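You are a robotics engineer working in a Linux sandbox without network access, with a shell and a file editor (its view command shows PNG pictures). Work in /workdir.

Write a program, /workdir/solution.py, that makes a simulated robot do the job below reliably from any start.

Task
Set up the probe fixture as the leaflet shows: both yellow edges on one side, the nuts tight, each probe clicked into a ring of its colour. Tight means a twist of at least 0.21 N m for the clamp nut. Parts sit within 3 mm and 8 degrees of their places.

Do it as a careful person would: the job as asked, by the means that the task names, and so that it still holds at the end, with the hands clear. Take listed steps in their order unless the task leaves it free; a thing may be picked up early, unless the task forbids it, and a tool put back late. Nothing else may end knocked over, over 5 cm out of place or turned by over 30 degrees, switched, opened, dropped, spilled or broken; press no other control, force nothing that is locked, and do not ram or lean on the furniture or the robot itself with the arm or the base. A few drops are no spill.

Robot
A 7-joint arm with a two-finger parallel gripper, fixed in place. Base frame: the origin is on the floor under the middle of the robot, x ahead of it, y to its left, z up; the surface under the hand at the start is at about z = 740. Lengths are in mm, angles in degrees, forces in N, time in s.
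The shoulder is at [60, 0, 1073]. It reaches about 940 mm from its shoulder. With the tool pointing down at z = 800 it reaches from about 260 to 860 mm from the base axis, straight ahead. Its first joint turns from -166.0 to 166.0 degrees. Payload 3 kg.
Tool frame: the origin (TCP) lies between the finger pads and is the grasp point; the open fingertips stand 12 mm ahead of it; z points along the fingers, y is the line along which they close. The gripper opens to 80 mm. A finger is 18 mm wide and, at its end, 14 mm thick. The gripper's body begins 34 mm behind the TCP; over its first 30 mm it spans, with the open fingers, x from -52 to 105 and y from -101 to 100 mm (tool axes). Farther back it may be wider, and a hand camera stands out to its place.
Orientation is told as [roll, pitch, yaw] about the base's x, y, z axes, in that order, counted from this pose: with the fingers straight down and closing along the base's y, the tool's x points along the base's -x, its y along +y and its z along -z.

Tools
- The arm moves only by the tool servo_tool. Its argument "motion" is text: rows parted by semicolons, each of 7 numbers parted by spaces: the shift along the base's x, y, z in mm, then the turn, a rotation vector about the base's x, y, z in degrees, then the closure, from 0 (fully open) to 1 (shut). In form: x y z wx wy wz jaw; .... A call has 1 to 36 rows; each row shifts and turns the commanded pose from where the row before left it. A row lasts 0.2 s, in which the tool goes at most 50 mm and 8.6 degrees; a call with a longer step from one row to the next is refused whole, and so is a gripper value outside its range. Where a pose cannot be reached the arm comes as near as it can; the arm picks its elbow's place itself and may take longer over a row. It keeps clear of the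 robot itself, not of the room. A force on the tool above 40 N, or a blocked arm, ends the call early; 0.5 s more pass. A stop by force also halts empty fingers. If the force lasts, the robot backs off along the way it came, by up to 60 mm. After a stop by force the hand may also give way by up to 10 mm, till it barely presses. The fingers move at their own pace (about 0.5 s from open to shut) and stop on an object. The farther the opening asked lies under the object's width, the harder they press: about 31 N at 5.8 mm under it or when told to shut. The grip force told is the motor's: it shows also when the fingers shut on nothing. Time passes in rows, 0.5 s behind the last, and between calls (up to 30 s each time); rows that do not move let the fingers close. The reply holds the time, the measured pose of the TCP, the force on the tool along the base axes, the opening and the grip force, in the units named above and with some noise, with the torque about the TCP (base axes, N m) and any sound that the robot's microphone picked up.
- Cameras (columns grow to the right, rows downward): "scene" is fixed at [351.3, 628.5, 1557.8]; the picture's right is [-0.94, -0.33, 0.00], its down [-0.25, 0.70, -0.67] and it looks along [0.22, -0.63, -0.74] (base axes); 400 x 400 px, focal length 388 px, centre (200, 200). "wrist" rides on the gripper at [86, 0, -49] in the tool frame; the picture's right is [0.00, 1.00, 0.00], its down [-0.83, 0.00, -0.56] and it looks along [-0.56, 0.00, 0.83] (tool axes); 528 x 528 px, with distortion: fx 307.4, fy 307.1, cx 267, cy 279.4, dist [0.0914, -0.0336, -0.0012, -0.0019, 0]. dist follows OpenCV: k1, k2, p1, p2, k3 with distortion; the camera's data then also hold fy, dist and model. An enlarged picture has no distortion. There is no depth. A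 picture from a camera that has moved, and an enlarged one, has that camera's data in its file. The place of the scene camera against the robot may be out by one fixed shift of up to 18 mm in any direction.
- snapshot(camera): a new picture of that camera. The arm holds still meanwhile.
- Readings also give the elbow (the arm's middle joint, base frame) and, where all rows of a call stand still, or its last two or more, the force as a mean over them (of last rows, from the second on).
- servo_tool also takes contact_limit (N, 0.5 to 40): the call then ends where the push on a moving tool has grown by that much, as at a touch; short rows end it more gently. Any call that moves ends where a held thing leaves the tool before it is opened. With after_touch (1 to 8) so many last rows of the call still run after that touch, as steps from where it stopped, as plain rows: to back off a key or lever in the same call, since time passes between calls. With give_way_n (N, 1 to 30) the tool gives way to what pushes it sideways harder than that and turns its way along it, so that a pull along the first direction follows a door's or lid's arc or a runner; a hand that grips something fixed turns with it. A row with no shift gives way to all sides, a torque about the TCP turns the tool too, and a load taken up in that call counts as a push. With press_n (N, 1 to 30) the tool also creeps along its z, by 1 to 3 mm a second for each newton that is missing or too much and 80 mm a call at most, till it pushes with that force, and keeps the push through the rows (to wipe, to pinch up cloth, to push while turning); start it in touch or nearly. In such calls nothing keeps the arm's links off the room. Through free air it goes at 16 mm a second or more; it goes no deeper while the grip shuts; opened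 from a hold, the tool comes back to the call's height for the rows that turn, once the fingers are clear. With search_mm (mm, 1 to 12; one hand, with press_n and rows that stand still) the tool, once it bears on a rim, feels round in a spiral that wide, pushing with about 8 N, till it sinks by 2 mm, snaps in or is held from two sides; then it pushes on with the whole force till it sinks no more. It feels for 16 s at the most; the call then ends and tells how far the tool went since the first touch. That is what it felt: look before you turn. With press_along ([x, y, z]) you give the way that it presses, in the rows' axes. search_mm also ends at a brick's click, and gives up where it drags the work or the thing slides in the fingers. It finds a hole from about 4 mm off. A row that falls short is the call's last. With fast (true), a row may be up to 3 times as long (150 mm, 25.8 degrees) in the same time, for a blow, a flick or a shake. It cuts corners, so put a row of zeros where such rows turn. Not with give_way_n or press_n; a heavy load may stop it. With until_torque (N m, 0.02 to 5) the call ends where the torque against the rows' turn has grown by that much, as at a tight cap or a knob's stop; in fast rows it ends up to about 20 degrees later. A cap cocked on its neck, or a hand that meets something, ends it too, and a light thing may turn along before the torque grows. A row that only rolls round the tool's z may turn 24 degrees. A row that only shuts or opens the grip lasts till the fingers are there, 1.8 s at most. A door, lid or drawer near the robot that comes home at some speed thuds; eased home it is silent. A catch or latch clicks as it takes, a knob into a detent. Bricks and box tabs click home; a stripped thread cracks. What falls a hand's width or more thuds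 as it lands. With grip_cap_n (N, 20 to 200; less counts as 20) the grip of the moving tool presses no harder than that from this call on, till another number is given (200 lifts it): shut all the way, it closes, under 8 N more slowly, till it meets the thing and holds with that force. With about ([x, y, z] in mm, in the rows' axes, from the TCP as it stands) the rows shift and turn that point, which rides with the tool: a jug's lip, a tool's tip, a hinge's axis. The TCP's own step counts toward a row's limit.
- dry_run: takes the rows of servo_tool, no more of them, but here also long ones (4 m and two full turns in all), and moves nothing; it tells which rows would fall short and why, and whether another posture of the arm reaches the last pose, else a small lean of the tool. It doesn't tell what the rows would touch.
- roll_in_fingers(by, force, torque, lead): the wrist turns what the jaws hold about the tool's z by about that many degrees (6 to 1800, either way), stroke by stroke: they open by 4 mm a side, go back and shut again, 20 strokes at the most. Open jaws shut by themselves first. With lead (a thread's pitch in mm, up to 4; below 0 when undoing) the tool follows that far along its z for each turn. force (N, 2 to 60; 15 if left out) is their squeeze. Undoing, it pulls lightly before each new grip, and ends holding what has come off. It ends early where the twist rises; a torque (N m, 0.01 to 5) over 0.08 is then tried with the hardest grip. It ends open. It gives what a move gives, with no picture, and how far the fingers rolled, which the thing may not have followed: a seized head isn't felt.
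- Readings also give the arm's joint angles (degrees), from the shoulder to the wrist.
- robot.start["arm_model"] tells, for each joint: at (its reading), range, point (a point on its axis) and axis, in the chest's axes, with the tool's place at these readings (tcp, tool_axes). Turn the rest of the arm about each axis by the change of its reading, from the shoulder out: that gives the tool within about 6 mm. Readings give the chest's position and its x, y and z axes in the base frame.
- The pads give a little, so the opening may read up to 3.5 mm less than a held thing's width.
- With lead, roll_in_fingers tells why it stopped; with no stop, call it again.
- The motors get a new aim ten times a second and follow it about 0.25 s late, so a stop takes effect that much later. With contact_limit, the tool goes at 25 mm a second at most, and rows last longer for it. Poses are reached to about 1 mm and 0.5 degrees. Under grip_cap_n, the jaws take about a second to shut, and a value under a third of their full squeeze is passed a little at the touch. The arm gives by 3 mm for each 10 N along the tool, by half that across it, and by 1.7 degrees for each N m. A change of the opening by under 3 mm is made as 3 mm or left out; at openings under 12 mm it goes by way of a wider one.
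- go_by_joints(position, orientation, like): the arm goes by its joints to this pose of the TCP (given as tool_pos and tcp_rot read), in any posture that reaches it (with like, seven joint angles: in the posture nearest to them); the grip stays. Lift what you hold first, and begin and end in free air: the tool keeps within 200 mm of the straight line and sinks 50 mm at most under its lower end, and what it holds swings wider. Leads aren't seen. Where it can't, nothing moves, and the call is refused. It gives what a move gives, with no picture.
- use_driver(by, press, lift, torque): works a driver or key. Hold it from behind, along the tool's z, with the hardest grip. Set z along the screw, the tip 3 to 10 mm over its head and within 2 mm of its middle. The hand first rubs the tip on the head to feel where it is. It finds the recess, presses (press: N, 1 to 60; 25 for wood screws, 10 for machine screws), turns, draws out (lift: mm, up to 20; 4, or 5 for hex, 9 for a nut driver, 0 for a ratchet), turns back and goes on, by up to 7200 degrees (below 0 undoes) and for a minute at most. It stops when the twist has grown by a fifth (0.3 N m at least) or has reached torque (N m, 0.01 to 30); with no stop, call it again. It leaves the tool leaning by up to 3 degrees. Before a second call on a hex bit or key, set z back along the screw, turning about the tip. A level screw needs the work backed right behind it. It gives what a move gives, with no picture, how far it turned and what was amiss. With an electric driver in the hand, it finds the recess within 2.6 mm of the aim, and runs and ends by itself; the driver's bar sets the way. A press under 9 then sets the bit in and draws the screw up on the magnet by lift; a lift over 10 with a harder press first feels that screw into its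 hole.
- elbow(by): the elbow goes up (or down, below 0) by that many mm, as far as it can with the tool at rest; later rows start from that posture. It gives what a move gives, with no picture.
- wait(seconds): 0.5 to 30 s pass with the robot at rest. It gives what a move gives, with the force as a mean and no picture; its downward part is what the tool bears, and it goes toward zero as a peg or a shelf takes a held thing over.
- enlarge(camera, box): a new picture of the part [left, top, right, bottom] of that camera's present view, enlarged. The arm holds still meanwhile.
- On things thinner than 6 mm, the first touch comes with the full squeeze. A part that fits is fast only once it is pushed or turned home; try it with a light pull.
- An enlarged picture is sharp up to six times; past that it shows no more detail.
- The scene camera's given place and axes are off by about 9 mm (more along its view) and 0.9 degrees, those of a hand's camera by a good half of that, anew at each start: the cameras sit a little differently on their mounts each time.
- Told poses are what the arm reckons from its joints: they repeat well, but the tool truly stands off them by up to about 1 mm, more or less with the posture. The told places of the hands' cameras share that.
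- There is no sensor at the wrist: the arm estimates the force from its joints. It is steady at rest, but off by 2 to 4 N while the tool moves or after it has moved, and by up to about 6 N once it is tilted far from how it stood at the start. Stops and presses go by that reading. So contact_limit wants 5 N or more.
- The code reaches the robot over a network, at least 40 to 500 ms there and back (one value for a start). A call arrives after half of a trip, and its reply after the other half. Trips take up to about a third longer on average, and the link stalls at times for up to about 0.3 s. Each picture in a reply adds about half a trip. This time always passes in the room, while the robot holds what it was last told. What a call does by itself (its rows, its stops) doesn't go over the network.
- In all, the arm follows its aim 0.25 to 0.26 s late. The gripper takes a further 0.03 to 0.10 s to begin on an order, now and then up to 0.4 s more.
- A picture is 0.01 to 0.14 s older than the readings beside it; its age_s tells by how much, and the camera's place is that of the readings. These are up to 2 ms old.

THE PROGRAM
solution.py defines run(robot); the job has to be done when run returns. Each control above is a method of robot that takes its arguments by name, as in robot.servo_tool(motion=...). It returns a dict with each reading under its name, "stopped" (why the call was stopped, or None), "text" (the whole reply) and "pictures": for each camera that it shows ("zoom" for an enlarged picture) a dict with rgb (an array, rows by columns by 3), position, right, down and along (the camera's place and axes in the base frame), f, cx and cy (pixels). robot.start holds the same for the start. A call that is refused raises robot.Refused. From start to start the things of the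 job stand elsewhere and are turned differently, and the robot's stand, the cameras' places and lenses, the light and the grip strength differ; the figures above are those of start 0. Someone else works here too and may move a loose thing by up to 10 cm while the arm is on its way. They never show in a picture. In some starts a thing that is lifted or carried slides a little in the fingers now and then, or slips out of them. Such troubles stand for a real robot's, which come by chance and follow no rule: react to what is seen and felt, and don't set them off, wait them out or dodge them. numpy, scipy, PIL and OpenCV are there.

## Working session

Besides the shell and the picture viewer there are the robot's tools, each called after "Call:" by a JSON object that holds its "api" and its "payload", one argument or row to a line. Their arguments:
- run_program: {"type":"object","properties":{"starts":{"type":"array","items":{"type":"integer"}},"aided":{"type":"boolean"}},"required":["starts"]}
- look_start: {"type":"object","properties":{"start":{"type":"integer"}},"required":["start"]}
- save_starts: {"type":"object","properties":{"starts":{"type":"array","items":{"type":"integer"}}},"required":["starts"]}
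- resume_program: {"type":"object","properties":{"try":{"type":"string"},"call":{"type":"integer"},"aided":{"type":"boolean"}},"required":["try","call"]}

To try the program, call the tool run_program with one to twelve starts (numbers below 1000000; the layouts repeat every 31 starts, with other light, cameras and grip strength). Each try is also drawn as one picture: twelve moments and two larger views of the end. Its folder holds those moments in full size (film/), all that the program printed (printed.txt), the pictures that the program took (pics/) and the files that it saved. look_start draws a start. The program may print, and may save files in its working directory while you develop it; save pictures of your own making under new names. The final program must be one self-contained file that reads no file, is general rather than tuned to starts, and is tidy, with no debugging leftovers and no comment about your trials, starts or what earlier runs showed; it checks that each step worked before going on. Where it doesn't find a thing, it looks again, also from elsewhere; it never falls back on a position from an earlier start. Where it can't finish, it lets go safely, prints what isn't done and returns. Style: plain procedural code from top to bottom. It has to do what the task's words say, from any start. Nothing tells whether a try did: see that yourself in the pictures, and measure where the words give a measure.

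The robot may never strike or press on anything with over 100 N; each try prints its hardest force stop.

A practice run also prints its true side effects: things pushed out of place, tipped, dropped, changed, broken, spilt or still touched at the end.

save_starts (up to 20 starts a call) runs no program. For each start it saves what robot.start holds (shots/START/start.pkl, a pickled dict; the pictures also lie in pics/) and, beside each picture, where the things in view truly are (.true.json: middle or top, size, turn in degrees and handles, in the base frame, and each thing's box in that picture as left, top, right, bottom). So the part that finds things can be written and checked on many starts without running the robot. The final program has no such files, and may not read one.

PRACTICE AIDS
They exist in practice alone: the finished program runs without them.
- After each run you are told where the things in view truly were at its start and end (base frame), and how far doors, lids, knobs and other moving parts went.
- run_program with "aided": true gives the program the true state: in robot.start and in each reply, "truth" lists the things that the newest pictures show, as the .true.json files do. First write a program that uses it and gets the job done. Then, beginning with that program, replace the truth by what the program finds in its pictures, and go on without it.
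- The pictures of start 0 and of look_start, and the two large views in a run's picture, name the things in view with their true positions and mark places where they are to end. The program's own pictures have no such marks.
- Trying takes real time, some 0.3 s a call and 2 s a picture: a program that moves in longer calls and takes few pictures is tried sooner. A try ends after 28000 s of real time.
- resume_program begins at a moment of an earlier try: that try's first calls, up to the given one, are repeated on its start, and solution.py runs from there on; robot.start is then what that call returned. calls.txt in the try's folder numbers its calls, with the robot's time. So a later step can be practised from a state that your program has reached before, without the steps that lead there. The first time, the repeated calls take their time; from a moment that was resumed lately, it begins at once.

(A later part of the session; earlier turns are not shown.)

```bash
cd /workdir && cat runs/012_start6/log.txt | cut -c1-330
```

```text
[15] calibrate True [622.  -75.  742.2] -89.95 [ 1.7 -3.8  0.5]
[18] survey [315.  40.   0.] base:1.00 leaflet:1.00 probe board:1.00 nut:0.81 red:0.78 blue:0.74 brown:0.74 black:0.72 grey:0.71 grey:0.68 brown:0.64 black:0.62 tube:0.45
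[21] survey [-315.   40.    0.] base:1.00 leaflet:1.00 probe board:1.00 nut:0.81 red:0.78 blue:0.74 brown:0.74 black:0.72 grey:0.71 grey:0.68 brown:0.64 black:0.62 tube:0.45 nest board:1.00 jaw:0.83 unit:0.73 tube:0.69 tube:0.64 plate:0.64 jaw:0.52
[24] survey [ 120. -130.    0.] base:1.00 leaflet:1.00 probe board:1.00 nut:0.81 red:0.78 blue:0.74 brown:0.74 black:0.72 grey:0.71 grey:0.68 tube:0.45 nest board:1.00 jaw:0.83 unit:0.73 tube:0.69 tube:0.64 plate:0.64 jaw:0.52 brown:0.77 black:0.67 grey:0.48
[27] survey [-120. -130.    0.] base:1.00 leaflet:1.00 probe board:1.00 nut:0.81 red:0.78 blue:0.74 brown:0.74 black:0.72 grey:0.71 grey:0.68 tube:0.45 nest board:1.00 jaw:0.83 tube:0.69 tube:0.64 plate:0.64 brown:0.77 black:0.67 grey:0.48 unit:0.73 jaw:0.52 tube:0.51
[30] survey [ 430. -140.    0.] base:1.00 leaflet:1.00 probe board:1.00 nut:0.81 brown:0.74 nest board:1.00 jaw:0.83 tube:0.69 tube:0.64 plate:0.64 black:0.67 unit:0.73 jaw:0.52 tube:0.51 red:0.78 brown:0.77 blue:0.74 black:0.72 grey:0.71 grey:0.68
[33] survey [-430. -140.    0.] base:1.00 leaflet:1.00 probe board:1.00 nut:0.81 brown:0.74 nest board:1.00 tube:0.69 plate:0.64 black:0.67 unit:0.73 tube:0.51 red:0.78 brown:0.77 blue:0.74 black:0.72 grey:0.71 grey:0.68 jaw:0.89 jaw:0.85 tube:0.73 tube:0.64
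[36] survey [ 0. 90.  0.] base:1.00 leaflet:1.00 probe board:1.00 nut:0.81 brown:0.74 nest board:1.00 tube:0.69 plate:0.64 black:0.67 unit:0.73 red:0.78 brown:0.77 blue:0.74 black:0.72 grey:0.71 grey:0.68 jaw:0.89 jaw:0.85 tube:0.73 tube:0.64 nut:0.81
[42] examine jaw None True 0.85 [-359.2  -48.4    5.4] z[-0.01 -0.01  1.  ] yaw-150.4
[42] pick jaw cost 3.07 w 20 spare 5.2 hand [-351.3  -62.7   23.8] z[-0.18  0.34 -0.92] yaw119.8 ->  [-54.5  16.2  30.4] z[-0.   -0.38 -0.92] yaw-90.0
[45]  fit pick jaw 0.79 d [-0.13  0.04  0.04] w [-0.   0.   0.1]
[48]  settle [0.23 0.05 0.09] [-0.21 -0.14  0.09]
[49]    servo_tool {'contact_limit': 8} z 765.0 F [0.4, -1.0, 0.7] w 27.9 joints allow a turn about the tool's z of: [360.0, -100.0]
[51]  picked w 19.7 F [-0.7, -1.3, -0.6] 26.1
[55]  fit check_grip jaw 0.87 d [ 0.04 -0.    0.21] w [-0.  -0.3  0.1]
[55]  guide base [-0.67  0.18 -0.07] 0.82
[59]  settle [ 0.39  0.12 -0.04] [-0.05  0.05  0.21]
[60]    servo_tool {'contact_limit': 8} z 778.0 F [-0.1, 0.3, -0.2] w 19.7 joints allow a turn about the tool's z of: [150.0, -240.0]
[61]    servo_tool {'contact_limit': 12} z 770.9 F [0.3, 0.2, 2.5] w 19.7 joints allow a turn about the tool's z of: [150.0, -240.0]
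[61]  inserted, left -0.84
[66]  fit seated jaw 0.84 d [-0.25  0.48 -1.59] w [ 0.5 -0.5  0.1]
[66]  seated True [-55.1  -0.2  10.4] z[ 0.01 -0.01  1.  ] yaw0.1 cpu 33 real 100
[72] examine jaw None True 0.8 [-275.8 -112.     1.9] z[-0.03 -0.4   0.92] yaw85.6
[72] pick jaw cost 1.56 w 73.6 spare 2.2 hand [-276.  -115.3   20.1] z[ 0.    0.02 -1.  ] yaw-94.3 ->  [50.3  0.  30. ] z[ 0.38 -0.   -0.92] yaw-0.0
[75]  fit pick jaw 0.8 d [-0.59 -0.41 -0.13] w [ 0.  -0.1  0. ]
[78]  settle [0.47 0.39 0.69] [-0.11  0.26 -0.13]
[79]    servo_tool {'contact_limit': 8} z 762.1 F [-0.1, -0.4, 1.7] w 78.9 joints allow a turn about the tool's z of: [140.0, -280.0]
[81]  picked w 73.8 F [-0.6, -1.0, -1.6] 26.0
[84]  fit check_grip jaw 0.66 d [-0.45 -0.01  0.63] w [ 0.  -0.5  0. ]
[84]  guide base [-0.51  0.36 -0.03] 0.8
[88]  settle [ 0.14 -0.45  0.54] [-0.12  0.03  0.1 ]
[89]    servo_tool {'contact_limit': 8} z 778.7 F [-0.2, -2.2, 1.0] w 73.8 joints allow a turn about the tool's z of: [250.0, -150.0]
[90]    servo_tool {'contact_limit': 12} z 772.5 F [0.9, -1.4, 1.1] w 73.8 joints allow a turn about the tool's z of: [250.0, -150.0]
[90]  inserted, left -0.66
[95]  fit seated jaw 0.81 d [-0.1  -0.19 -1.01] w [-0.2 -0.  -0.6]
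[95]  seated True [54.7 -0.1 11. ] z[-0. -0.  1.] yaw179.4 cpu 36 real 139
[101] examine unit None True 0.64 [-205.6   49.9    7.5] z[ 0. -0.  1.] yaw-14.0
[101] pick unit cost 1.74 w 54 spare 9 hand [-206.    49.8   54.8] z[ 0.12 -0.03 -0.99] yaw-14.0 ->  [-0.4  0.  59.2] z[ 0.13 -0.   -0.99] yaw0.0
[104]  fit pick unit 0.54 d [-0.6  -0.32  0.01] w [-0.4  0.2 -0.3]
[107]  settle [0.12 0.39 0.31] [-0.13 -0.21  0.09]
[108]    servo_tool {'contact_limit': 8} z 796.3 F [0.0, 0.0, 0.5] w 66.0 joints allow a turn about the tool's z of: [210.0, -180.0]
[110]  picked w 55.1 F [-0.5, -1.5, -3.3] 26.2
[113]  fit check_grip unit 0.48 d [-0.32 -0.02 -0.87] w [ 0.  -1.2 -0.1]
[113]  fit check_grip unit 0.48 d [-0.29 -0.02 -0.85] w [ 0.1 -1.1 -0.1]
[113]  guide base [-0.24 -0.03 -0.04] 0.98
[117]  settle [ 0.3  -0.82 -1.04] [0.19 0.27 0.1 ]
[118]    servo_tool {'contact_limit': 8} z 813.8 F [-1.1, -0.8, -2.2] w 55.1 joints allow a turn about the tool's z of: [250.0, -150.0]
[119]    servo_tool {'contact_limit': 12} z 802.4 F [-1.9, -2.6, 3.9] w 55.1 joints allow a turn about the tool's z of: [250.0, -150.0]
[119]  inserted, left 2.66
[124]  fit seated unit 0.58 d [-0.27 -0.35  2.69] w [1.9 0.6 0.7]
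[124]  seated False [-0.6 -0.5 14.7] z[0.03 0.01 1.  ] yaw0.7 cpu 38 real 169
[124] TROUBLE in mount the unit does not sit in its place hand [ 28.5  -3.7 197.9] z[-0.13  0.02 -0.99] yaw-7.7 [-3.4, 13.4, -8.9, 121.7, 13.3, 46.5, -103.6]
[131] examine unit None True 0.69 [ 0.6  0.6 13.3] z[0. 0. 1.] yaw0.2
[131] pick unit cost 1.72 w 54 spare 9 hand [ 0.2  0.7 60.5] z[ 0.13 -0.   -0.99] yaw0.2 ->  [-0.4 -0.  59.2] z[ 0.13 -0.   -0.99] yaw-0.0
[134]  fit pick unit 0.72 d [-0.19 -0.54  0.07] w [-0.1 -0.   0.1]
[137]  settle [0.02 0.09 0.63] [-0.12  0.32  0.24]
[138]    servo_tool {'contact_limit': 8} z 802.8 F [0.7, -1.3, 2.5] w 64.9 joints allow a turn about the tool's z of: [250.0, -150.0]
[140]  picked w 54.7 F [-0.9, -1.2, -2.6] 25.9
[143]  fit check_grip unit 0.44 d [-0.36  0.03 -0.48] w [ 0.  -0.3  0.1]
[143]  fit check_grip unit 0.45 d [-1.18  0.01 -0.84] w [ 0.  -1.1  0. ]
[143]  guide base [-0.35 -0.03 -0.02] 0.96
[147]  settle [-0.08  0.06 -0.06] [ 0.06 -0.19 -0.22]
[148]    servo_tool {'contact_limit': 8} z 815.0 F [0.6, 1.6, -1.6] w 54.7 joints allow a turn about the tool's z of: [250.0, -150.0]
[149]    servo_tool {'contact_limit': 12} z 803.2 F [-0.8, 1.2, 4.6] w 54.7 joints allow a turn about the tool's z of: [250.0, -150.0]
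[149]  inserted, left 2.54
[154]  fit seated unit 0.57 d [-0.24 -0.24  2.49] w [1.8 0.3 0.3]
[154]  seated False [-0.6 -0.4 14.5] z[0.03 0.01 1.  ] yaw0.3 cpu 41 real 202
[154] TROUBLE in mount the unit does not sit in its place hand [ 28.9  -3.6 197.8] z[-0.14  0.02 -0.99] yaw-7.4 [-3.3, 13.4, -9.1, 121.8, 13.7, 46.3, -104.3]
[161] examine unit None True 0.66 [ 0.1  1.1 13.3] z[ 0.01 -0.01  1.  ] yaw-0.1
[161] pick unit cost 1.72 w 54 spare 9 hand [ 0.3  0.5 60.5] z[ 0.12  0.01 -0.99] yaw-0.2 ->  [-0.4 -0.  59.2] z[ 0.13 -0.   -0.99] yaw0.0
[164]  fit pick unit 0.68 d [-0.42 -0.56  0.02] w [-0.3  0.  -0. ]
[167]  settle [-0.54 -0.18  0.18] [0.06 0.01 0.01]
[168]    servo_tool {'contact_limit': 8} z 802.8 F [-0.6, -1.3, 1.9] w 64.9 joints allow a turn about the tool's z of: [250.0, -150.0]
[170]  picked w 55.1 F [-1.0, -0.4, -4.4] 25.4
[173]  fit check_grip unit 0.61 d [ 0.26 -0.01 -0.56] w [ 0.  -0.4 -0. ]
[173]  guide base [-0.1   0.03  0.01] 1.0
[177]  settle [ 0.47 -0.11  0.77] [ 0.37 -0.06  0.12]
[178]    servo_tool {'contact_limit': 8} z 814.2 F [0.2, -1.0, -2.2] w 55.1 joints allow a turn about the tool's z of: [250.0, -150.0]
[179]    servo_tool {'contact_limit': 12} z 802.8 F [0.4, -1.2, 3.0] w 55.1 joints allow a turn about the tool's z of: [250.0, -150.0]
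[179]  inserted, left 2.07
[184]  fit seated unit 0.69 d [-0.64 -0.67  2.63] w [ 0.6 -0.6 -0.1]
[184]  seated False [ 0.4 -0.4 14.6] z[ 0.01 -0.01  1.  ] yaw-0.1 cpu 43 real 238
[184] TROUBLE in mount the unit does not sit in its place hand [ 29.6  -4.1 198. ] z[-0.14  0.02 -0.99] yaw-7.8 [-2.2, 13.5, -10.3, 121.7, 14.4, 46.8, -104.6]
[191] examine unit None True 0.7 [-0.6 -0.4 13.2] z[ 0.01 -0.    1.  ] yaw-0.0
[191] pick unit cost 1.72 w 54 spare 9 hand [-0.7 -0.5 60.4] z[ 0.12  0.   -0.99] yaw-0.1 ->  [-0.4 -0.  59.2] z[ 0.13  0.   -0.99] yaw-0.0
[194]  fit pick unit 0.66 d [-0.41 -0.37  0.04] w [-0.1 -0.   0.2]
[197]  settle [ 0.72 -0.11 -0.12] [0.14 0.07 0.44]
[198]    servo_tool {'contact_limit': 8} z 802.4 F [-1.2, -0.9, 1.3] w 64.9 joints allow a turn about the tool's z of: [250.0, -150.0]
[200]  picked w 55.1 F [0.4, -1.0, -4.4] 26.0
[203]  fit check_grip unit 0.59 d [ 0.03 -0.02 -0.61] w [ 0.  -0.8 -0.1]
[203]  guide base [-0.29  0.05 -0.01] 1.0
[207]  settle [ 0.63 -0.31 -0.49] [-0.07 -0.21  0.08]
[208]    servo_tool {'contact_limit': 8} z 813.8 F [0.4, -0.8, -2.7] w 55.1 joints allow a turn about the tool's z of: [250.0, -150.0]
[209]    servo_tool {'contact_limit': 12} z 802.7 F [-3.0, -2.8, 2.7] w 55.1 joints allow a turn about the tool's z of: [250.0, -150.0]
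[209]  inserted, left 2.81
[214]  fit seated unit 0.76 d [-0.14 -0.31  3.12] w [-0.2 -0.2  0.2]
[214]  seated False [ 0.4 -0.1 15.1] z[-0. -0.  1.] yaw0.2 cpu 46 real 275
[214] TROUBLE in mount the unit does not sit in its place hand [ 29.   -3.7 197.9] z[-0.14  0.02 -0.99] yaw-8.0 [-1.9, 13.6, -10.5, 121.8, 14.4, 46.4, -104.3]
[215] Traceback (most recent call last):
  File "solution.py", line 1528, in run
    attempt(mount,'unit',B@frame(Z*DECK),S.base)
    ~~~~~~~^^^^^^^^^^^^^^^^^^^^^^^^^^^^^^^^^^^^^
  File "solution.py", line 1421, in attempt
    return step(*arguments)
  File "solution.py", line 1471, in g
    try: r=f(*a,**k)
           ~^^^^^^^^
  File "solution.py", line 1402, in mount
    raise Trouble(f"the {kind} does not sit in its place")
<run_path>.Trouble: the unit does not sit in its place
```

```bash
cd /workdir && ls && ls src dev runs | head -100 && wc -l src/*.py && cat src/00_head.py src/10_geom.py src/20_parts.py
```

```text
dev
l0.png
l1.png
l2.png
m.png
m1.png
m2.png
mj-69.png
mj111.png
mn-65.png
mn115.png
mp.png
mq-133.png
mq47.png
mu.png
pics
runs
shots
solution.py
src
start0
dev:
D0.pkl
build.py
cols.pkl
data1.py
det.pkl
lib.py
log.py
m1.py
m2.py
m3.py
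m4.py
main1.py
meas.py
mini.py
mont.py
t1.py
t2.py
t3.py
t4.py
t5.py
t6.py
t7.py
t8.py

runs:
003_start0
004_start0
005_start0
006_start0
007_start0
008_start1
008_start4
009_start1
009_start11
009_start12
009_start13
009_start20
009_start21
009_start25
009_start26
009_start28
009_start4
009_start6
009_start9
010_start0
010_start1
010_start6
011_start6
012_start6

src:
00_head.py
10_geom.py
20_parts.py
30_arm.py
40_camera.py
50_detect.py
55_room.py
60_look.py
65_plan.py
70_job.py
   11 src/00_head.py
  166 src/10_geom.py
   52 src/20_parts.py
  142 src/30_arm.py
  189 src/40_camera.py
  170 src/50_detect.py
  135 src/55_room.py
  230 src/60_look.py
  154 src/65_plan.py
  189 src/70_job.py
 1438 total
"""Sets up the probe fixture as its leaflet shows."""

from collections import Counter, namedtuple
from functools import lru_cache
from itertools import product
from types import SimpleNamespace

import cv2
import numpy as np
from scipy.spatial.transform import Rotation

# ---------------------------------------------------------------- geometry

X, Y, Z = np.eye(3)
DOWN = np.diag([-1.0, 1.0, -1.0])


def unit(v):
    v = np.asarray(v, float)
    return v / (np.linalg.norm(v, axis=-1, keepdims=True) + 1e-12)


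def turn(vector):
    """Rotation matrix of a rotation vector in degrees."""
    return cv2.Rodrigues(np.radians(np.asarray(vector, float)))[0]


def turn_between(a, b):
    """Rotation vector, in degrees, that takes the axes a to the axes b."""
    return Rotation.from_matrix(b[:3, :3] @ a[:3, :3].T).as_rotvec(degrees=True)


def angle(a, b):
    return float(np.degrees(np.arccos(np.clip(unit(a) @ unit(b), -1, 1))))


def bearing(v):
    return float(np.degrees(np.arctan2(v[1], v[0])))


def frame(place=(0, 0, 0), axes=np.eye(3)):
    T = np.eye(4)
    T[:3, :3], T[:3, 3] = axes, place
    return T


def flat_frame(x, y, z, yaw):
    return frame((x, y, z), turn(Z * yaw))


def axis_frame(place, axis):
    """A frame whose z is the given axis and whose y is level."""
    axis = unit(axis)
    side = unit(np.cross(Z, axis)) if abs(axis[2]) < 0.9999 else unit(np.cross(axis, X))
    return frame(place, np.column_stack([np.cross(side, axis), side, axis]))


def inverse(T):
    return frame(-T[:3, :3].T @ T[:3, 3], T[:3, :3].T)


def carry(T, points):
    return np.asarray(points, float) @ T[:3, :3].T + T[:3, 3]


def shifted(T, by):
    return frame(T[:3, 3] + by, T[:3, :3])


def nudged(T, step):
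    """T shifted by step[:3] and turned about its own origin by step[3:]."""
    return frame(T[:3, 3] + step[:3], turn(step[3:]) @ T[:3, :3])


# ---------------------------------------------------------------- solids

Solid = namedtuple("Solid", "round colour middle half")


def block(colour, xs, ys, zs):
    span = np.sort(np.array([xs, ys, zs], float))
    return Solid(False, colour, span.mean(1), (span[:, 1] - span[:, 0]) / 2)


def rod(colour, radius, zs, x=0.0, y=0.0):
    return Solid(True, colour, np.array([x, y, np.mean(zs)]),
                 np.array([radius, radius, abs(zs[1] - zs[0]) / 2]))


def disc(colour, radius, z, x=0.0, y=0.0):
    """A round mark, or the mouth of a hole, on a face at height z."""
    return rod(colour, radius, (z - 0.02, z + 0.02), x, y)


def distance_to(solid, points):
    """Signed distance of points from a solid."""
    q = points - solid.middle
    if solid.round:
        q = np.stack([np.hypot(q[..., 0], q[..., 1]), q[..., 2]], -1)
    q = np.abs(q) - solid.half[-q.shape[-1]:]
    return np.linalg.norm(np.maximum(q, 0), axis=-1) + np.minimum(q.max(-1), 0)


def entry(solid, eye, points, grow=0.0):
    """Where the rays from eye (0) through points (1) enter a solid; inf if they miss it."""
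    o, d, half = eye - solid.middle, points - eye, solid.half + grow
    d = np.where(np.abs(d) < 1e-9, 1e-9, d)
    a, b = (-half - o) / d, (half - o) / d
    near, far = np.minimum(a, b), np.maximum(a, b)
    if solid.round:
        dd = d[:, 0] ** 2 + d[:, 1] ** 2
        mid = -(d[:, :2] @ o[:2]) / dd
        reach = mid ** 2 - (o[:2] @ o[:2] - half[0] ** 2) / dd
        root = np.where(reach > 0, np.sqrt(np.abs(reach)), -1.0)
        near[:, 0], far[:, 0] = mid - root, mid + root
    near, far = near.max(1), far.min(1)
    return np.where((near < far) & (far > 0), near, np.inf)


def hidden(solids, eye, points, grow):
    covered = np.zeros(len(points), bool)
    for solid in solids:
        if solid.half.min() > 0.3:
            covered |= entry(solid, eye, points, grow) < 1
    return covered


def spread(half, step):
    count = max(1, int(round(2 * half / step)))
    return ((np.arange(count) + 0.5) / count * 2 - 1) * half


def solid_edges(solid, eye, step):
    """Points on a solid's edges and on its outline as seen from eye, and their directions."""
    points, ways = [], []
    half = solid.half
    ends = [(-h, h) if h > 0.3 else (0.0,) for h in half]
    if solid.round:
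        a = spread(np.pi, min(step / half[0], 0.5))
        radial = np.column_stack([np.cos(a), np.sin(a), 0 * a])
        for z in ends[2]:
            points.append(radial * half[0] + Z * z)
            ways.append(np.cross(Z, radial))
        to_eye = eye - solid.middle
        away = np.hypot(to_eye[0], to_eye[1])
        if half[2] > 0.3 and away > 1.5 * half[0]:
            for side in (-1, 1):
                a = np.arctan2(to_eye[1], to_eye[0]) + side * np.arccos(half[0] / away)
                along = spread(half[2], step)[:, None] * Z
                points.append(along + half[0] * np.array([np.cos(a), np.sin(a), 0]))
                ways.append(np.tile(Z, (len(along), 1)))
    else:
        axes = np.eye(3)
        for i in np.flatnonzero(half > 0.3):
            j, k = (i + 1) % 3, (i + 2) % 3
            along = spread(half[i], step)[:, None] * axes[i]
            for a, b in product(ends[j], ends[k]):
                points.append(along + a * axes[j] + b * axes[k])
                ways.append(np.tile(axes[i], (len(along), 1)))
    return np.vstack(points) + solid.middle, np.vstack(ways)


def visible_edges(solids, eye, step):
    """The edges of a model that an eye sees, in the model's own frame."""
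    points, ways = [], []
    for solid in solids:
        if solid.colour:
            p, w = solid_edges(solid, eye, step)
            keep = np.ones(len(p), bool)
            for other in solids:
                if other is not solid and other.colour == solid.colour:
                    keep &= distance_to(other, p) > 0.1
            points.append(p[keep])
            ways.append(w[keep])
    points, ways = np.vstack(points), np.vstack(ways)
    seen = ~hidden(solids, eye, points, -0.15) & (np.abs(np.sum(unit(points - eye) * ways, 1)) < 0.95)
    return points[seen], ways[seen]

# ---------------------------------------------------------------- the things of the job
# Each has its origin in the middle of its foot and its z upward, as it stands in the fixture.
# The base's x runs from left to right and its yellow edge is at -y.

SIDES = (-1, 1)
POST_X, POST_TOP, DOWEL_X, DOWEL_TOP, DECK = 86.0, 108.0, 54.5, 24.0, 12.0
PLATE_FOOT, PLATE_TOP, PIN_LENGTH, BOARD_TOP = 82.0, 92.0, 19.0, 8.0
RINGS = [("grey", -33, 18), ("black", -33, 0), ("brown", -33, -18),
         ("grey", 33, 18), ("black", 33, 0), ("brown", 33, -18),
         ("blue", 0, 14), ("red", 0, -14)]
SOCKETS = list(product((-84, -28, 28, 84), (-86, -24)))
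BOARD = [block("board", (-119.5, 119.5), (-139.5, 139.5), (0, BOARD_TOP)),
         block("label", (-60, 60), (-135, -124), (7.98, 8.02))]

MODELS = {
    "base": [block("steel", (-104.3, 104.3), (-54.3, 54.3), (0, DECK)),
             block("yellow", (-60, 60), (-55.3, -48.1), (0, DECK + 0.2)),
             block("label", (-55, 55), (42, 52), (DECK, DECK + 0.04))]
    + [rod("post", 4, (DECK, POST_TOP - 1), s * POST_X) for s in SIDES]
    + [rod("dowel", 2.8, (DECK, DOWEL_TOP - 1), s * DOWEL_X, t * 22) for s in SIDES for t in SIDES],
    "board": BOARD,
    "nest board": BOARD
    + [block("white", (x - 5, x + 5), (60, 136), (8, 20)) for x in (-60, 60)]
    + [rod("white", 3.5, (8, 22), x, 5) for x in (-87, -31)],
    "probe board": BOARD
    + [rod("white", 8, (8, 28), x, y) for x, y in SOCKETS]
    + [disc("hole", 2.4, 28, x, y) for x, y in SOCKETS],
    "leaflet": [block("paper", (-212, 212), (0, 297), (-6, 0))],
    "jaw": [block("white", (-10, 10), (-37, 37), (0, 20))]
    + [block("white", (10, 23.7), (s * 28.8, s * 36.8), (0.3, 19.4)) for s in SIDES]
    + [disc("hole", 3.5, z, 0, s * 22) for s in SIDES for z in (0, 20)],
    "unit": [block("black", (-43.4, 43.4), (-27.6, 27.6), (0, 32.5)),
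             block("grey", (-43, 43), (-26.8, 26.8), (32.5, 56.2)),
             block("yellow", (-34, 34), (-27, -26.9), (38, 50.5))]
    + [disc("brass", 4.5, 57.6, x, y) for _, x, y in RINGS],
    "tube": [rod("grey", 9, (0, 70)), disc("hole", 4.5, 0), disc("hole", 4.5, 70)],
    "plate": [block("tan", (-100, 100), (-28, 28), (0, 10))]
    + [disc("hole", 4.45, 10, s * POST_X) for s in SIDES]
    + [disc(colour, 8.35, 10, x, y) for colour, x, y in RINGS]
    + [disc("core", 3.85, 10.01, x, y) for _, x, y in RINGS],
    "nut": [rod("brass", 14, (6, 17)), rod("brass", 8.4, (0, 6)),
            disc("hole", 4.3, 0), disc("hole", 4.3, 17)],
    "probe": [rod("body", 6, (PIN_LENGTH, 44.3)), rod("brass", 2, (2.5, PIN_LENGTH)),
              rod("brass", 0.9, (0.2, 2.5))],
    "pads": [block("pad", xs, np.multiply(s, ys), zs) for s in SIDES for xs, ys, zs in (
        ((9, 9), (49.4, 49.4), (-4, 10)), ((9, 9), (42, 47.5), (12, 12)), ((-9, -9), (41, 46), (-5.5, -5.5)),
        ((-7, 7), (48, 48), (-5.5, -5.5)), ((-9, -9), (40, 40), (-5, 0)))],
}
MIDDLES = {"jaw": (3, 0, 10), "unit": (0, 0, 28), "tube": (0, 0, 35), "plate": (0, 0, 5),
           "nut": (0, 0, 10), "probe": (0, 0, 29)}
ROUND = ("tube", "nut", "probe")
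```

```bash
cd /workdir && cat src/30_arm.py src/40_camera.py
```

```text
# ---------------------------------------------------------------- the arm

UPPER_ARM, FOREARM, FOREARM_BEND, WRIST_OFFSET, HAND_LENGTH = 326.6, 392.8, 12.1, 88.0, 207.0
FULL_OPENING = 80.0
HAND_BODY = [block(None, (-24, 24), (-102, 102), (-55, -34)),
             block(None, (-33, 33), (-102, 102), (-160, -55)),
             block(None, (-53, -30), (-18, 18), (-87, -45)),
             block(None, (30, 78), (-8, 8), (-103, -70)),
             block(None, (76, 104), (-15, 15), (-89, -52)),
             block(None, (104, 116), (-15, 15), (-82, -60)),
             rod(None, 50, (-255, -105))]

S = SimpleNamespace()


class Trouble(Exception):
    """A step did not go as it should."""


def keep(reply):
    if "tool_pos" in reply:
        S.reading = reply
    return reply


def told_hand():
    axes = Rotation.from_euler("xyz", S.reading["tcp_rot"], degrees=True).as_matrix() @ DOWN
    return frame(S.reading["tool_pos"], axes)


def hand():
    """The tool's pose in the frame in which the hand camera measures."""
    return nudged(told_hand(), S.reading_offset)


def outward(place):
    return bearing(place - S.shoulder)


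def distance_out(place):
    return np.hypot(*(place - S.shoulder)[:2])


def attitude(yaw, lean=(0, 0, 0)):
    return turn(lean) @ turn(Z * yaw) @ DOWN


def yaw_and_lean(T, twist):
    """Splits a pose's axes; the yaw is counted so that the last joint stands near twist."""
    lean = unit(np.cross(-Z, T[:3, 2])) * angle(-Z, T[:3, 2])
    yaw = bearing((turn(-lean) @ T[:3, :3] @ DOWN)[:, 0])
    return yaw + 360 * round((outward(T[:3, 3]) + twist - yaw) / 360), lean


def posture(T):
    """The easiest way for the arm to hold a pose: strain (inf if none), twist, wrist centre."""
    x, y, z = T[:3, :3].T
    twist = np.tile(np.arange(-106.0, 197.0, 3.0), 2)
    branch = np.repeat([-1, 1], len(twist) // 2)
    crank = np.outer(np.cos(np.radians(twist)), x) + np.outer(np.sin(np.radians(twist)), y)
    wrist = T[:3, 3] - HAND_LENGTH * z + WRIST_OFFSET * crank
    span = np.linalg.norm(wrist - S.shoulder, axis=1)
    line = unit(wrist - S.shoulder)
    below = unit(line * line[:, 2:] - Z)
    aside = np.cross(line, below)
    hinge = np.cross(z, crank)
    bend = np.arccos(np.clip((span ** 2 + FOREARM ** 2 - UPPER_ARM ** 2) / (2 * span * FOREARM), -1, 1))
    bend += np.radians(FOREARM_BEND)
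    a, b, c = (np.sum(v * hinge, 1) for v in (below, aside, line))
    ratio = -c / np.tan(bend) / (np.hypot(a, b) + 1e-9)
    swing = np.arctan2(b, a) + branch * np.arccos(np.clip(ratio, -1, 1))
    swing = (swing + np.pi) % (2 * np.pi) - np.pi
    across = below * np.cos(swing)[:, None] + aside * np.sin(swing)[:, None]
    forearm = line * np.cos(bend)[:, None] + across * np.sin(bend)[:, None]
    flex = np.degrees(np.arctan2(-np.sum(forearm * crank, 1), forearm @ z))
    roll = np.degrees(np.arccos(np.clip(np.sum(np.cross(line, across) * hinge, 1), -1, 1)))
    strain = (np.abs(swing) + np.maximum(span - 690, 0) / 20 + np.maximum(5 - flex, 0) / 25
              + np.maximum(roll - 90, 0) / 60 + np.maximum(np.abs(twist - 45) - 130, 0) / 40)
    able = ((np.abs(ratio) <= 1) & (span < 714) & (span > 240) & (flex > -22) & (flex < 160)
            & (roll < 140) & (np.abs(swing) < 1.1))
    strain = np.where(able, strain, np.inf)
    best = strain.argmin()
    return strain[best], twist[best], wrist[best]


def way(poses, step=40.0, swing=8.0):
    """Poses, a row apart, that lead from the hand's pose through the given ones, with a rest at each."""
    at = hand()
    yaw, lean = yaw_and_lean(at, -S.reading["joint angles"][6])
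    path = [at]
    for goal in poses:
        if np.allclose(goal, at):
            continue
        path += path[-1:] if len(path) > 1 else []
        strain, twist, _ = posture(goal)
        if not np.isfinite(strain) or np.linalg.norm(turn_between(at, goal)) < 20:
            twist = yaw - outward(at[:3, 3])
        goal_yaw, goal_lean = yaw_and_lean(goal, twist)
        shift = goal[:3, 3] - at[:3, 3]
        turning = abs(goal_yaw - yaw) + np.linalg.norm(goal_lean - lean)
        count = int(max(np.linalg.norm(shift) / step, turning / swing)) + 1
        least = min(distance_out(at[:3, 3]), distance_out(goal[:3, 3]), 400)
        for k in np.arange(1, count + 1) / count:
            place = at[:3, 3] + k * shift
            place += unit((place - S.shoulder) * [1, 1, 0]) * max(least - distance_out(place), 0)
            path.append(frame(place, attitude(yaw + k * (goal_yaw - yaw), lean + k * (goal_lean - lean))))
        at, yaw, lean = goal, goal_yaw, goal_lean
    return path if len(path) > 1 else path * 2


def rows(path):
    closure = 1 - S.opening / FULL_OPENING
    steps = [[*(b[:3, 3] - a[:3, 3]), *turn_between(a, b), closure] for a, b in zip(path, path[1:])]
    return ";".join(" ".join(f"{value:.4f}" for value in step) for step in steps)


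def follow(path, **options):
    for first in range(0, len(path) - 1, 36):
        reply = keep(S.robot.servo_tool(motion=rows(path[first:first + 37]), **options))
        if reply["stopped"]:
            break
    return reply


def move(*poses, step=40.0, swing=8.0, **options):
    return follow(way(poses, step, swing), **options)


def stay(count=1, **options):
    return follow([np.eye(4)] * (count + 1), **options)


def set_fingers(opening):
    S.opening = float(np.clip(opening, 0, FULL_OPENING))
    stay()
    return S.reading["gripper_width"]


def finger_solids(opening, play=0.0):
    return [block(None, (-half, half), (s * opening / 2, s * (opening / 2 + play + thick)), zs)
            for s in SIDES for half, thick, zs in ((9, 15, (-7, 12)), (10, 21, (-15, -7)), (11, 28, (-34, -15)))]

# ---------------------------------------------------------------- the hand camera

NOMINAL_MOUNT = frame((86.0, 0.0, -48.6), np.column_stack([Y, turn(Y * -34.22) @ -X, turn(Y * -34.22) @ Z]))


def make_view(picture):
    axes = Rotation.from_matrix(np.column_stack([picture[k] for k in ("right", "down", "along")]))
    image = cv2.GaussianBlur(picture["rgb"].astype(np.float32), (0, 0), 0.9)
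    return SimpleNamespace(image=image, told=frame(picture["position"], axes.as_matrix()),
                           f=picture["f"], centre=np.array([picture["cx"], picture["cy"]]) - 0.5,
                           opening=S.reading["gripper_width"], told_hand=told_hand())


def camera(view):
    return view.told @ S.mount_error


def hand_in(view):
    return view.told @ inverse(S.mount)


def project(view, points):
    q = carry(inverse(camera(view)), points)
    return q[..., :2] / np.maximum(q[..., 2:], 1.0) * view.f + view.centre


def in_picture(view, pixels, border=2.0):
    return ((pixels > border) & (pixels < len(view.image) - 1 - border)).all(-1)


def sample(image, pixels):
    return cv2.remap(image, np.asarray(pixels, np.float32), None, cv2.INTER_LINEAR,
                     borderMode=cv2.BORDER_REPLICATE)


def take(points=None):
    """An enlarged picture that holds the given points, or the whole field of the camera."""
    lens = S.robot.start["pictures"]["wrist"]
    size = len(lens["rgb"])
    corner, side = np.zeros(2), size
    if points is not None:
        q = carry(inverse(hand() @ S.mount @ S.mount_error), points)
        pixels = np.clip(q[:, :2] / np.maximum(q[:, 2:], 1.0) * lens["f"] + [lens["cx"], lens["cy"]], 0, size)
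        side = np.clip(np.ptp(pixels, axis=0).max(), size / 6, size)
        corner = np.clip((pixels.min(0) + pixels.max(0) - side) / 2, 0, size - side)
    left, top, side = int(corner[0]), int(corner[1]), int(side)
    view = make_view(S.robot.enlarge(camera="wrist", box=[left, top, left + side, top + side])["pictures"]["zoom"])
    seen, told = hand_in(view), told_hand()
    S.reading_offset = np.concatenate([seen[:3, 3] - told[:3, 3], turn_between(told, seen)])
    return view


def around(place, radius):
    return place + radius * np.vstack([np.eye(3), -np.eye(3), unit([[s, t, 0] for s in SIDES for t in SIDES])])


def viewpoint(place, distance, heading, slant, off_fingers):
    """The hand's pose for looking at a place along a heading, slant degrees off the plumb line."""
    axes = turn(Z * heading) @ turn(Y * (off_fingers - slant)) @ DOWN
    ray = turn(Y * -off_fingers) @ Z
    return frame(place - axes @ (NOMINAL_MOUNT[:3, 3] + distance * ray), axes)


# ---------------------------------------------------------------- fitting models to pictures

def covered(models, eye, points):
    """Which points are hidden from an eye by some models, each with its pose."""
    lost = np.zeros(len(points), bool)
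    for solids, pose in models:
        back = inverse(pose)
        lost |= hidden(solids, carry(back, eye), carry(back, points), -0.3 if solids[0].colour else 0.7)
    return lost


def unobstructed(view, points, others):
    """Which points the camera sees past the fingers and the other things."""
    return ~covered([(finger_solids(view.opening), hand_in(view))] + others, camera(view)[:3, 3], points)


def contrast(change, colour):
    """A change of colour, in which a change of hue counts for more than mere shading."""
    colour = colour + 8
    shading = colour * (np.sum(change * colour, -1) / np.sum(colour * colour, -1))[..., None]
    return shading + 3 * (change - shading)


def edge_maps(image):
    """Twelve maps of how strongly edges of each direction show in a picture."""
    down, right = (contrast(cv2.Sobel(image, cv2.CV_32F, k, 1 - k) / 4, image) for k in (0, 1))
    cos2, sin2 = np.sum(down ** 2 - right ** 2, -1), np.sum(2 * down * right, -1)
    power = np.hypot(cos2, sin2) + 1e-6
    strength = power / (power + 16.0 ** 2)
    agree = [np.maximum((cos2 * np.cos(a) + sin2 * np.sin(a)) / power, 0) for a in np.arange(12) * np.pi / 6]
    return [(strength * a ** 2).astype(np.float32) for a in agree]


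def edge_bin(along):
    """Which of the twelve maps holds edges that run this way (rows, columns)."""
    return np.round(np.arctan2(along[:, 0], -along[:, 1]) * 12 / np.pi).astype(int) % 12


def best_shift(view, pixels, along, roam):
    """The shift of an outline, up to roam pixels, that lays it best on the picture's edges."""
    shrink = min(1.0, 8 / roam)
    small = cv2.resize(view.image, None, fx=shrink, fy=shrink, interpolation=cv2.INTER_AREA)
    cells = np.round((pixels[:, ::-1] + 0.5) * shrink - 0.5).astype(int).clip(0, len(small) - 1)
    maps = np.pad(np.array(edge_maps(small)), ((0, 0), (8, 8), (8, 8)))
    score = sum(maps[k, i:i + 17, j:j + 17] for k, (i, j) in zip(edge_bin(along[:, ::-1]), cells))
    away = np.hypot(*np.mgrid[-8:9, -8:9]) / (roam * shrink)
    score = cv2.GaussianBlur(score, (0, 0), 0.7) * (1 - 0.15 * away ** 2) * (away < 1.2)
    return (np.array(np.unravel_index(score.argmax(), score.shape))[::-1] - 8) / shrink


def match_edges(view, solids, pose, reach, others, roam):
    """Seeks the picture's edge within reach (mm) of each edge point of a model.

    The whole outline is first shifted by up to roam (mm). Gives the points, the normals of the planes
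    through the lens and the edges found, and how clear each edge is, from 0 to 1.
    """
    eye = camera(view)[:3, 3]
    size = max(2 * s.half.max() for s in solids)
    points, ways = visible_edges(solids, carry(inverse(pose), eye), np.clip(size / 35, 1.0, 4.0))
    world = carry(pose, points)
    scale = view.f / np.linalg.norm(carry(pose, solids[0].middle) - eye)
    span = np.clip(reach * scale, 2.0, 45.0)
    pixels = project(view, world)
    seen = in_picture(view, pixels, 4) & (solids is MODELS["pads"] or unobstructed(view, world, others))
    if seen.sum() < 8:
        return np.zeros((0, 3)), np.zeros((0, 3)), np.zeros(0)
    points, pixels = points[seen], pixels[seen]
    along = unit(project(view, carry(pose, points + 0.1 * ways[seen])) - pixels)
    if roam:
        pixels = pixels + best_shift(view, pixels, along, roam * scale)
    across = along[:, ::-1] * [1, -1]
    offsets = np.arange(-span - 2, span + 2.1, 0.5)
    line = pixels[:, None] + across[:, None] * offsets[:, None]
    profile = np.mean([sample(view.image, line + k * along[:, None]) for k in (-2, 0, 2)], 0)
    slope = np.linalg.norm(contrast(profile[:, 4:] - profile[:, :-4], profile[:, 2:-2]), axis=2)
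    offsets = offsets[2:-2]
    peak = (slope[:, 1:-1] >= slope[:, 2:]) & (slope[:, 1:-1] > slope[:, :-2])
    merit = peak * np.minimum(slope[:, 1:-1], 120) ** 0.75 * np.exp(-(offsets[1:-1] / span) ** 2)
    best, row = merit.argmax(1) + 1, np.arange(len(points))
    before, top, after = (slope[row, best + k] for k in (-1, 0, 1))
    offset = offsets[best] + 0.25 * np.clip((before - after) / np.minimum(before - 2 * top + after, -1e-6), -1, 1)
    found = (pixels + across * offset[:, None] - view.centre) / view.f
    normals = unit(np.column_stack([across, -np.sum(across * found, 1)]))
    return points, normals, np.clip((top - 5) / 14, 0, 1) * (merit.max(1) > 0)


def fit(kind, pose, views, slack, reaches, others=(), roam=0.0, mount_slack=(0,) * 6):
    """Moves a model till its edges lie on those in the pictures.

    slack tells how far the pose may be out: three shifts and three turns, in the world's axes
    or as a 6 x n matrix of ways to move. Gives the pose and the share of the edges that were met.
    """
    solids = MODELS[kind]
    middle = frame(solids[0].middle)
    pose = pose @ middle
    ways = np.diag(slack) if np.ndim(slack) == 1 else np.asarray(slack)
    count = ways.shape[1]
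    mount_ways = np.diag(mount_slack)
    moved = np.zeros(count + 6)
    for reach in reaches:
        matches = [match_edges(view, solids, pose @ inverse(middle), reach, list(others), roam) for view in views]
        clear = np.concatenate([m[2] for m in matches])
        if len(clear) < 8:
            return pose @ inverse(middle), 0.0
        for bound in np.array([1, 0.3, 0, 0, 0]) * roam + 0.15 + reach / 4:
            misses, slopes = [], []
            for view, (points, normals, _) in zip(views, matches):
                world, lens = carry(pose, points - middle[:3, 3]), camera(view)
                normals = normals @ lens[:3, :3].T
                misses.append(np.sum((world - lens[:3, 3]) * normals, 1))
                of_thing = np.hstack([normals, np.radians(np.cross(world - pose[:3, 3], normals))])
                of_lens = -np.hstack([normals @ lens[:3, :3],
                                      np.radians(np.cross(world - lens[:3, 3], normals)) @ lens[:3, :3]])
                slopes.append(np.hstack([of_thing @ ways, of_lens @ mount_ways]))
            miss, slope = np.concatenate(misses), np.vstack(slopes)
            weight = clear / (1 + (miss / bound) ** 2)
            step = -np.linalg.solve(slope.T @ (slope * weight[:, None]) + np.eye(count + 6),
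                                    slope.T @ (miss * weight) + moved)
            moved += step
            pose = nudged(pose, ways @ step[:count])
            S.mount_error = S.mount_error @ nudged(np.eye(4), mount_ways @ step[count:])
        roam = 0.0
    grain = max(np.linalg.norm(pose[:3, 3] - view.told[:3, 3]) / view.f for view in views)
    met = np.minimum(2 * clear, 1) * np.exp(-(miss / (0.5 + 0.6 * grain)) ** 4)
    return pose @ inverse(middle), float(met.mean())
```

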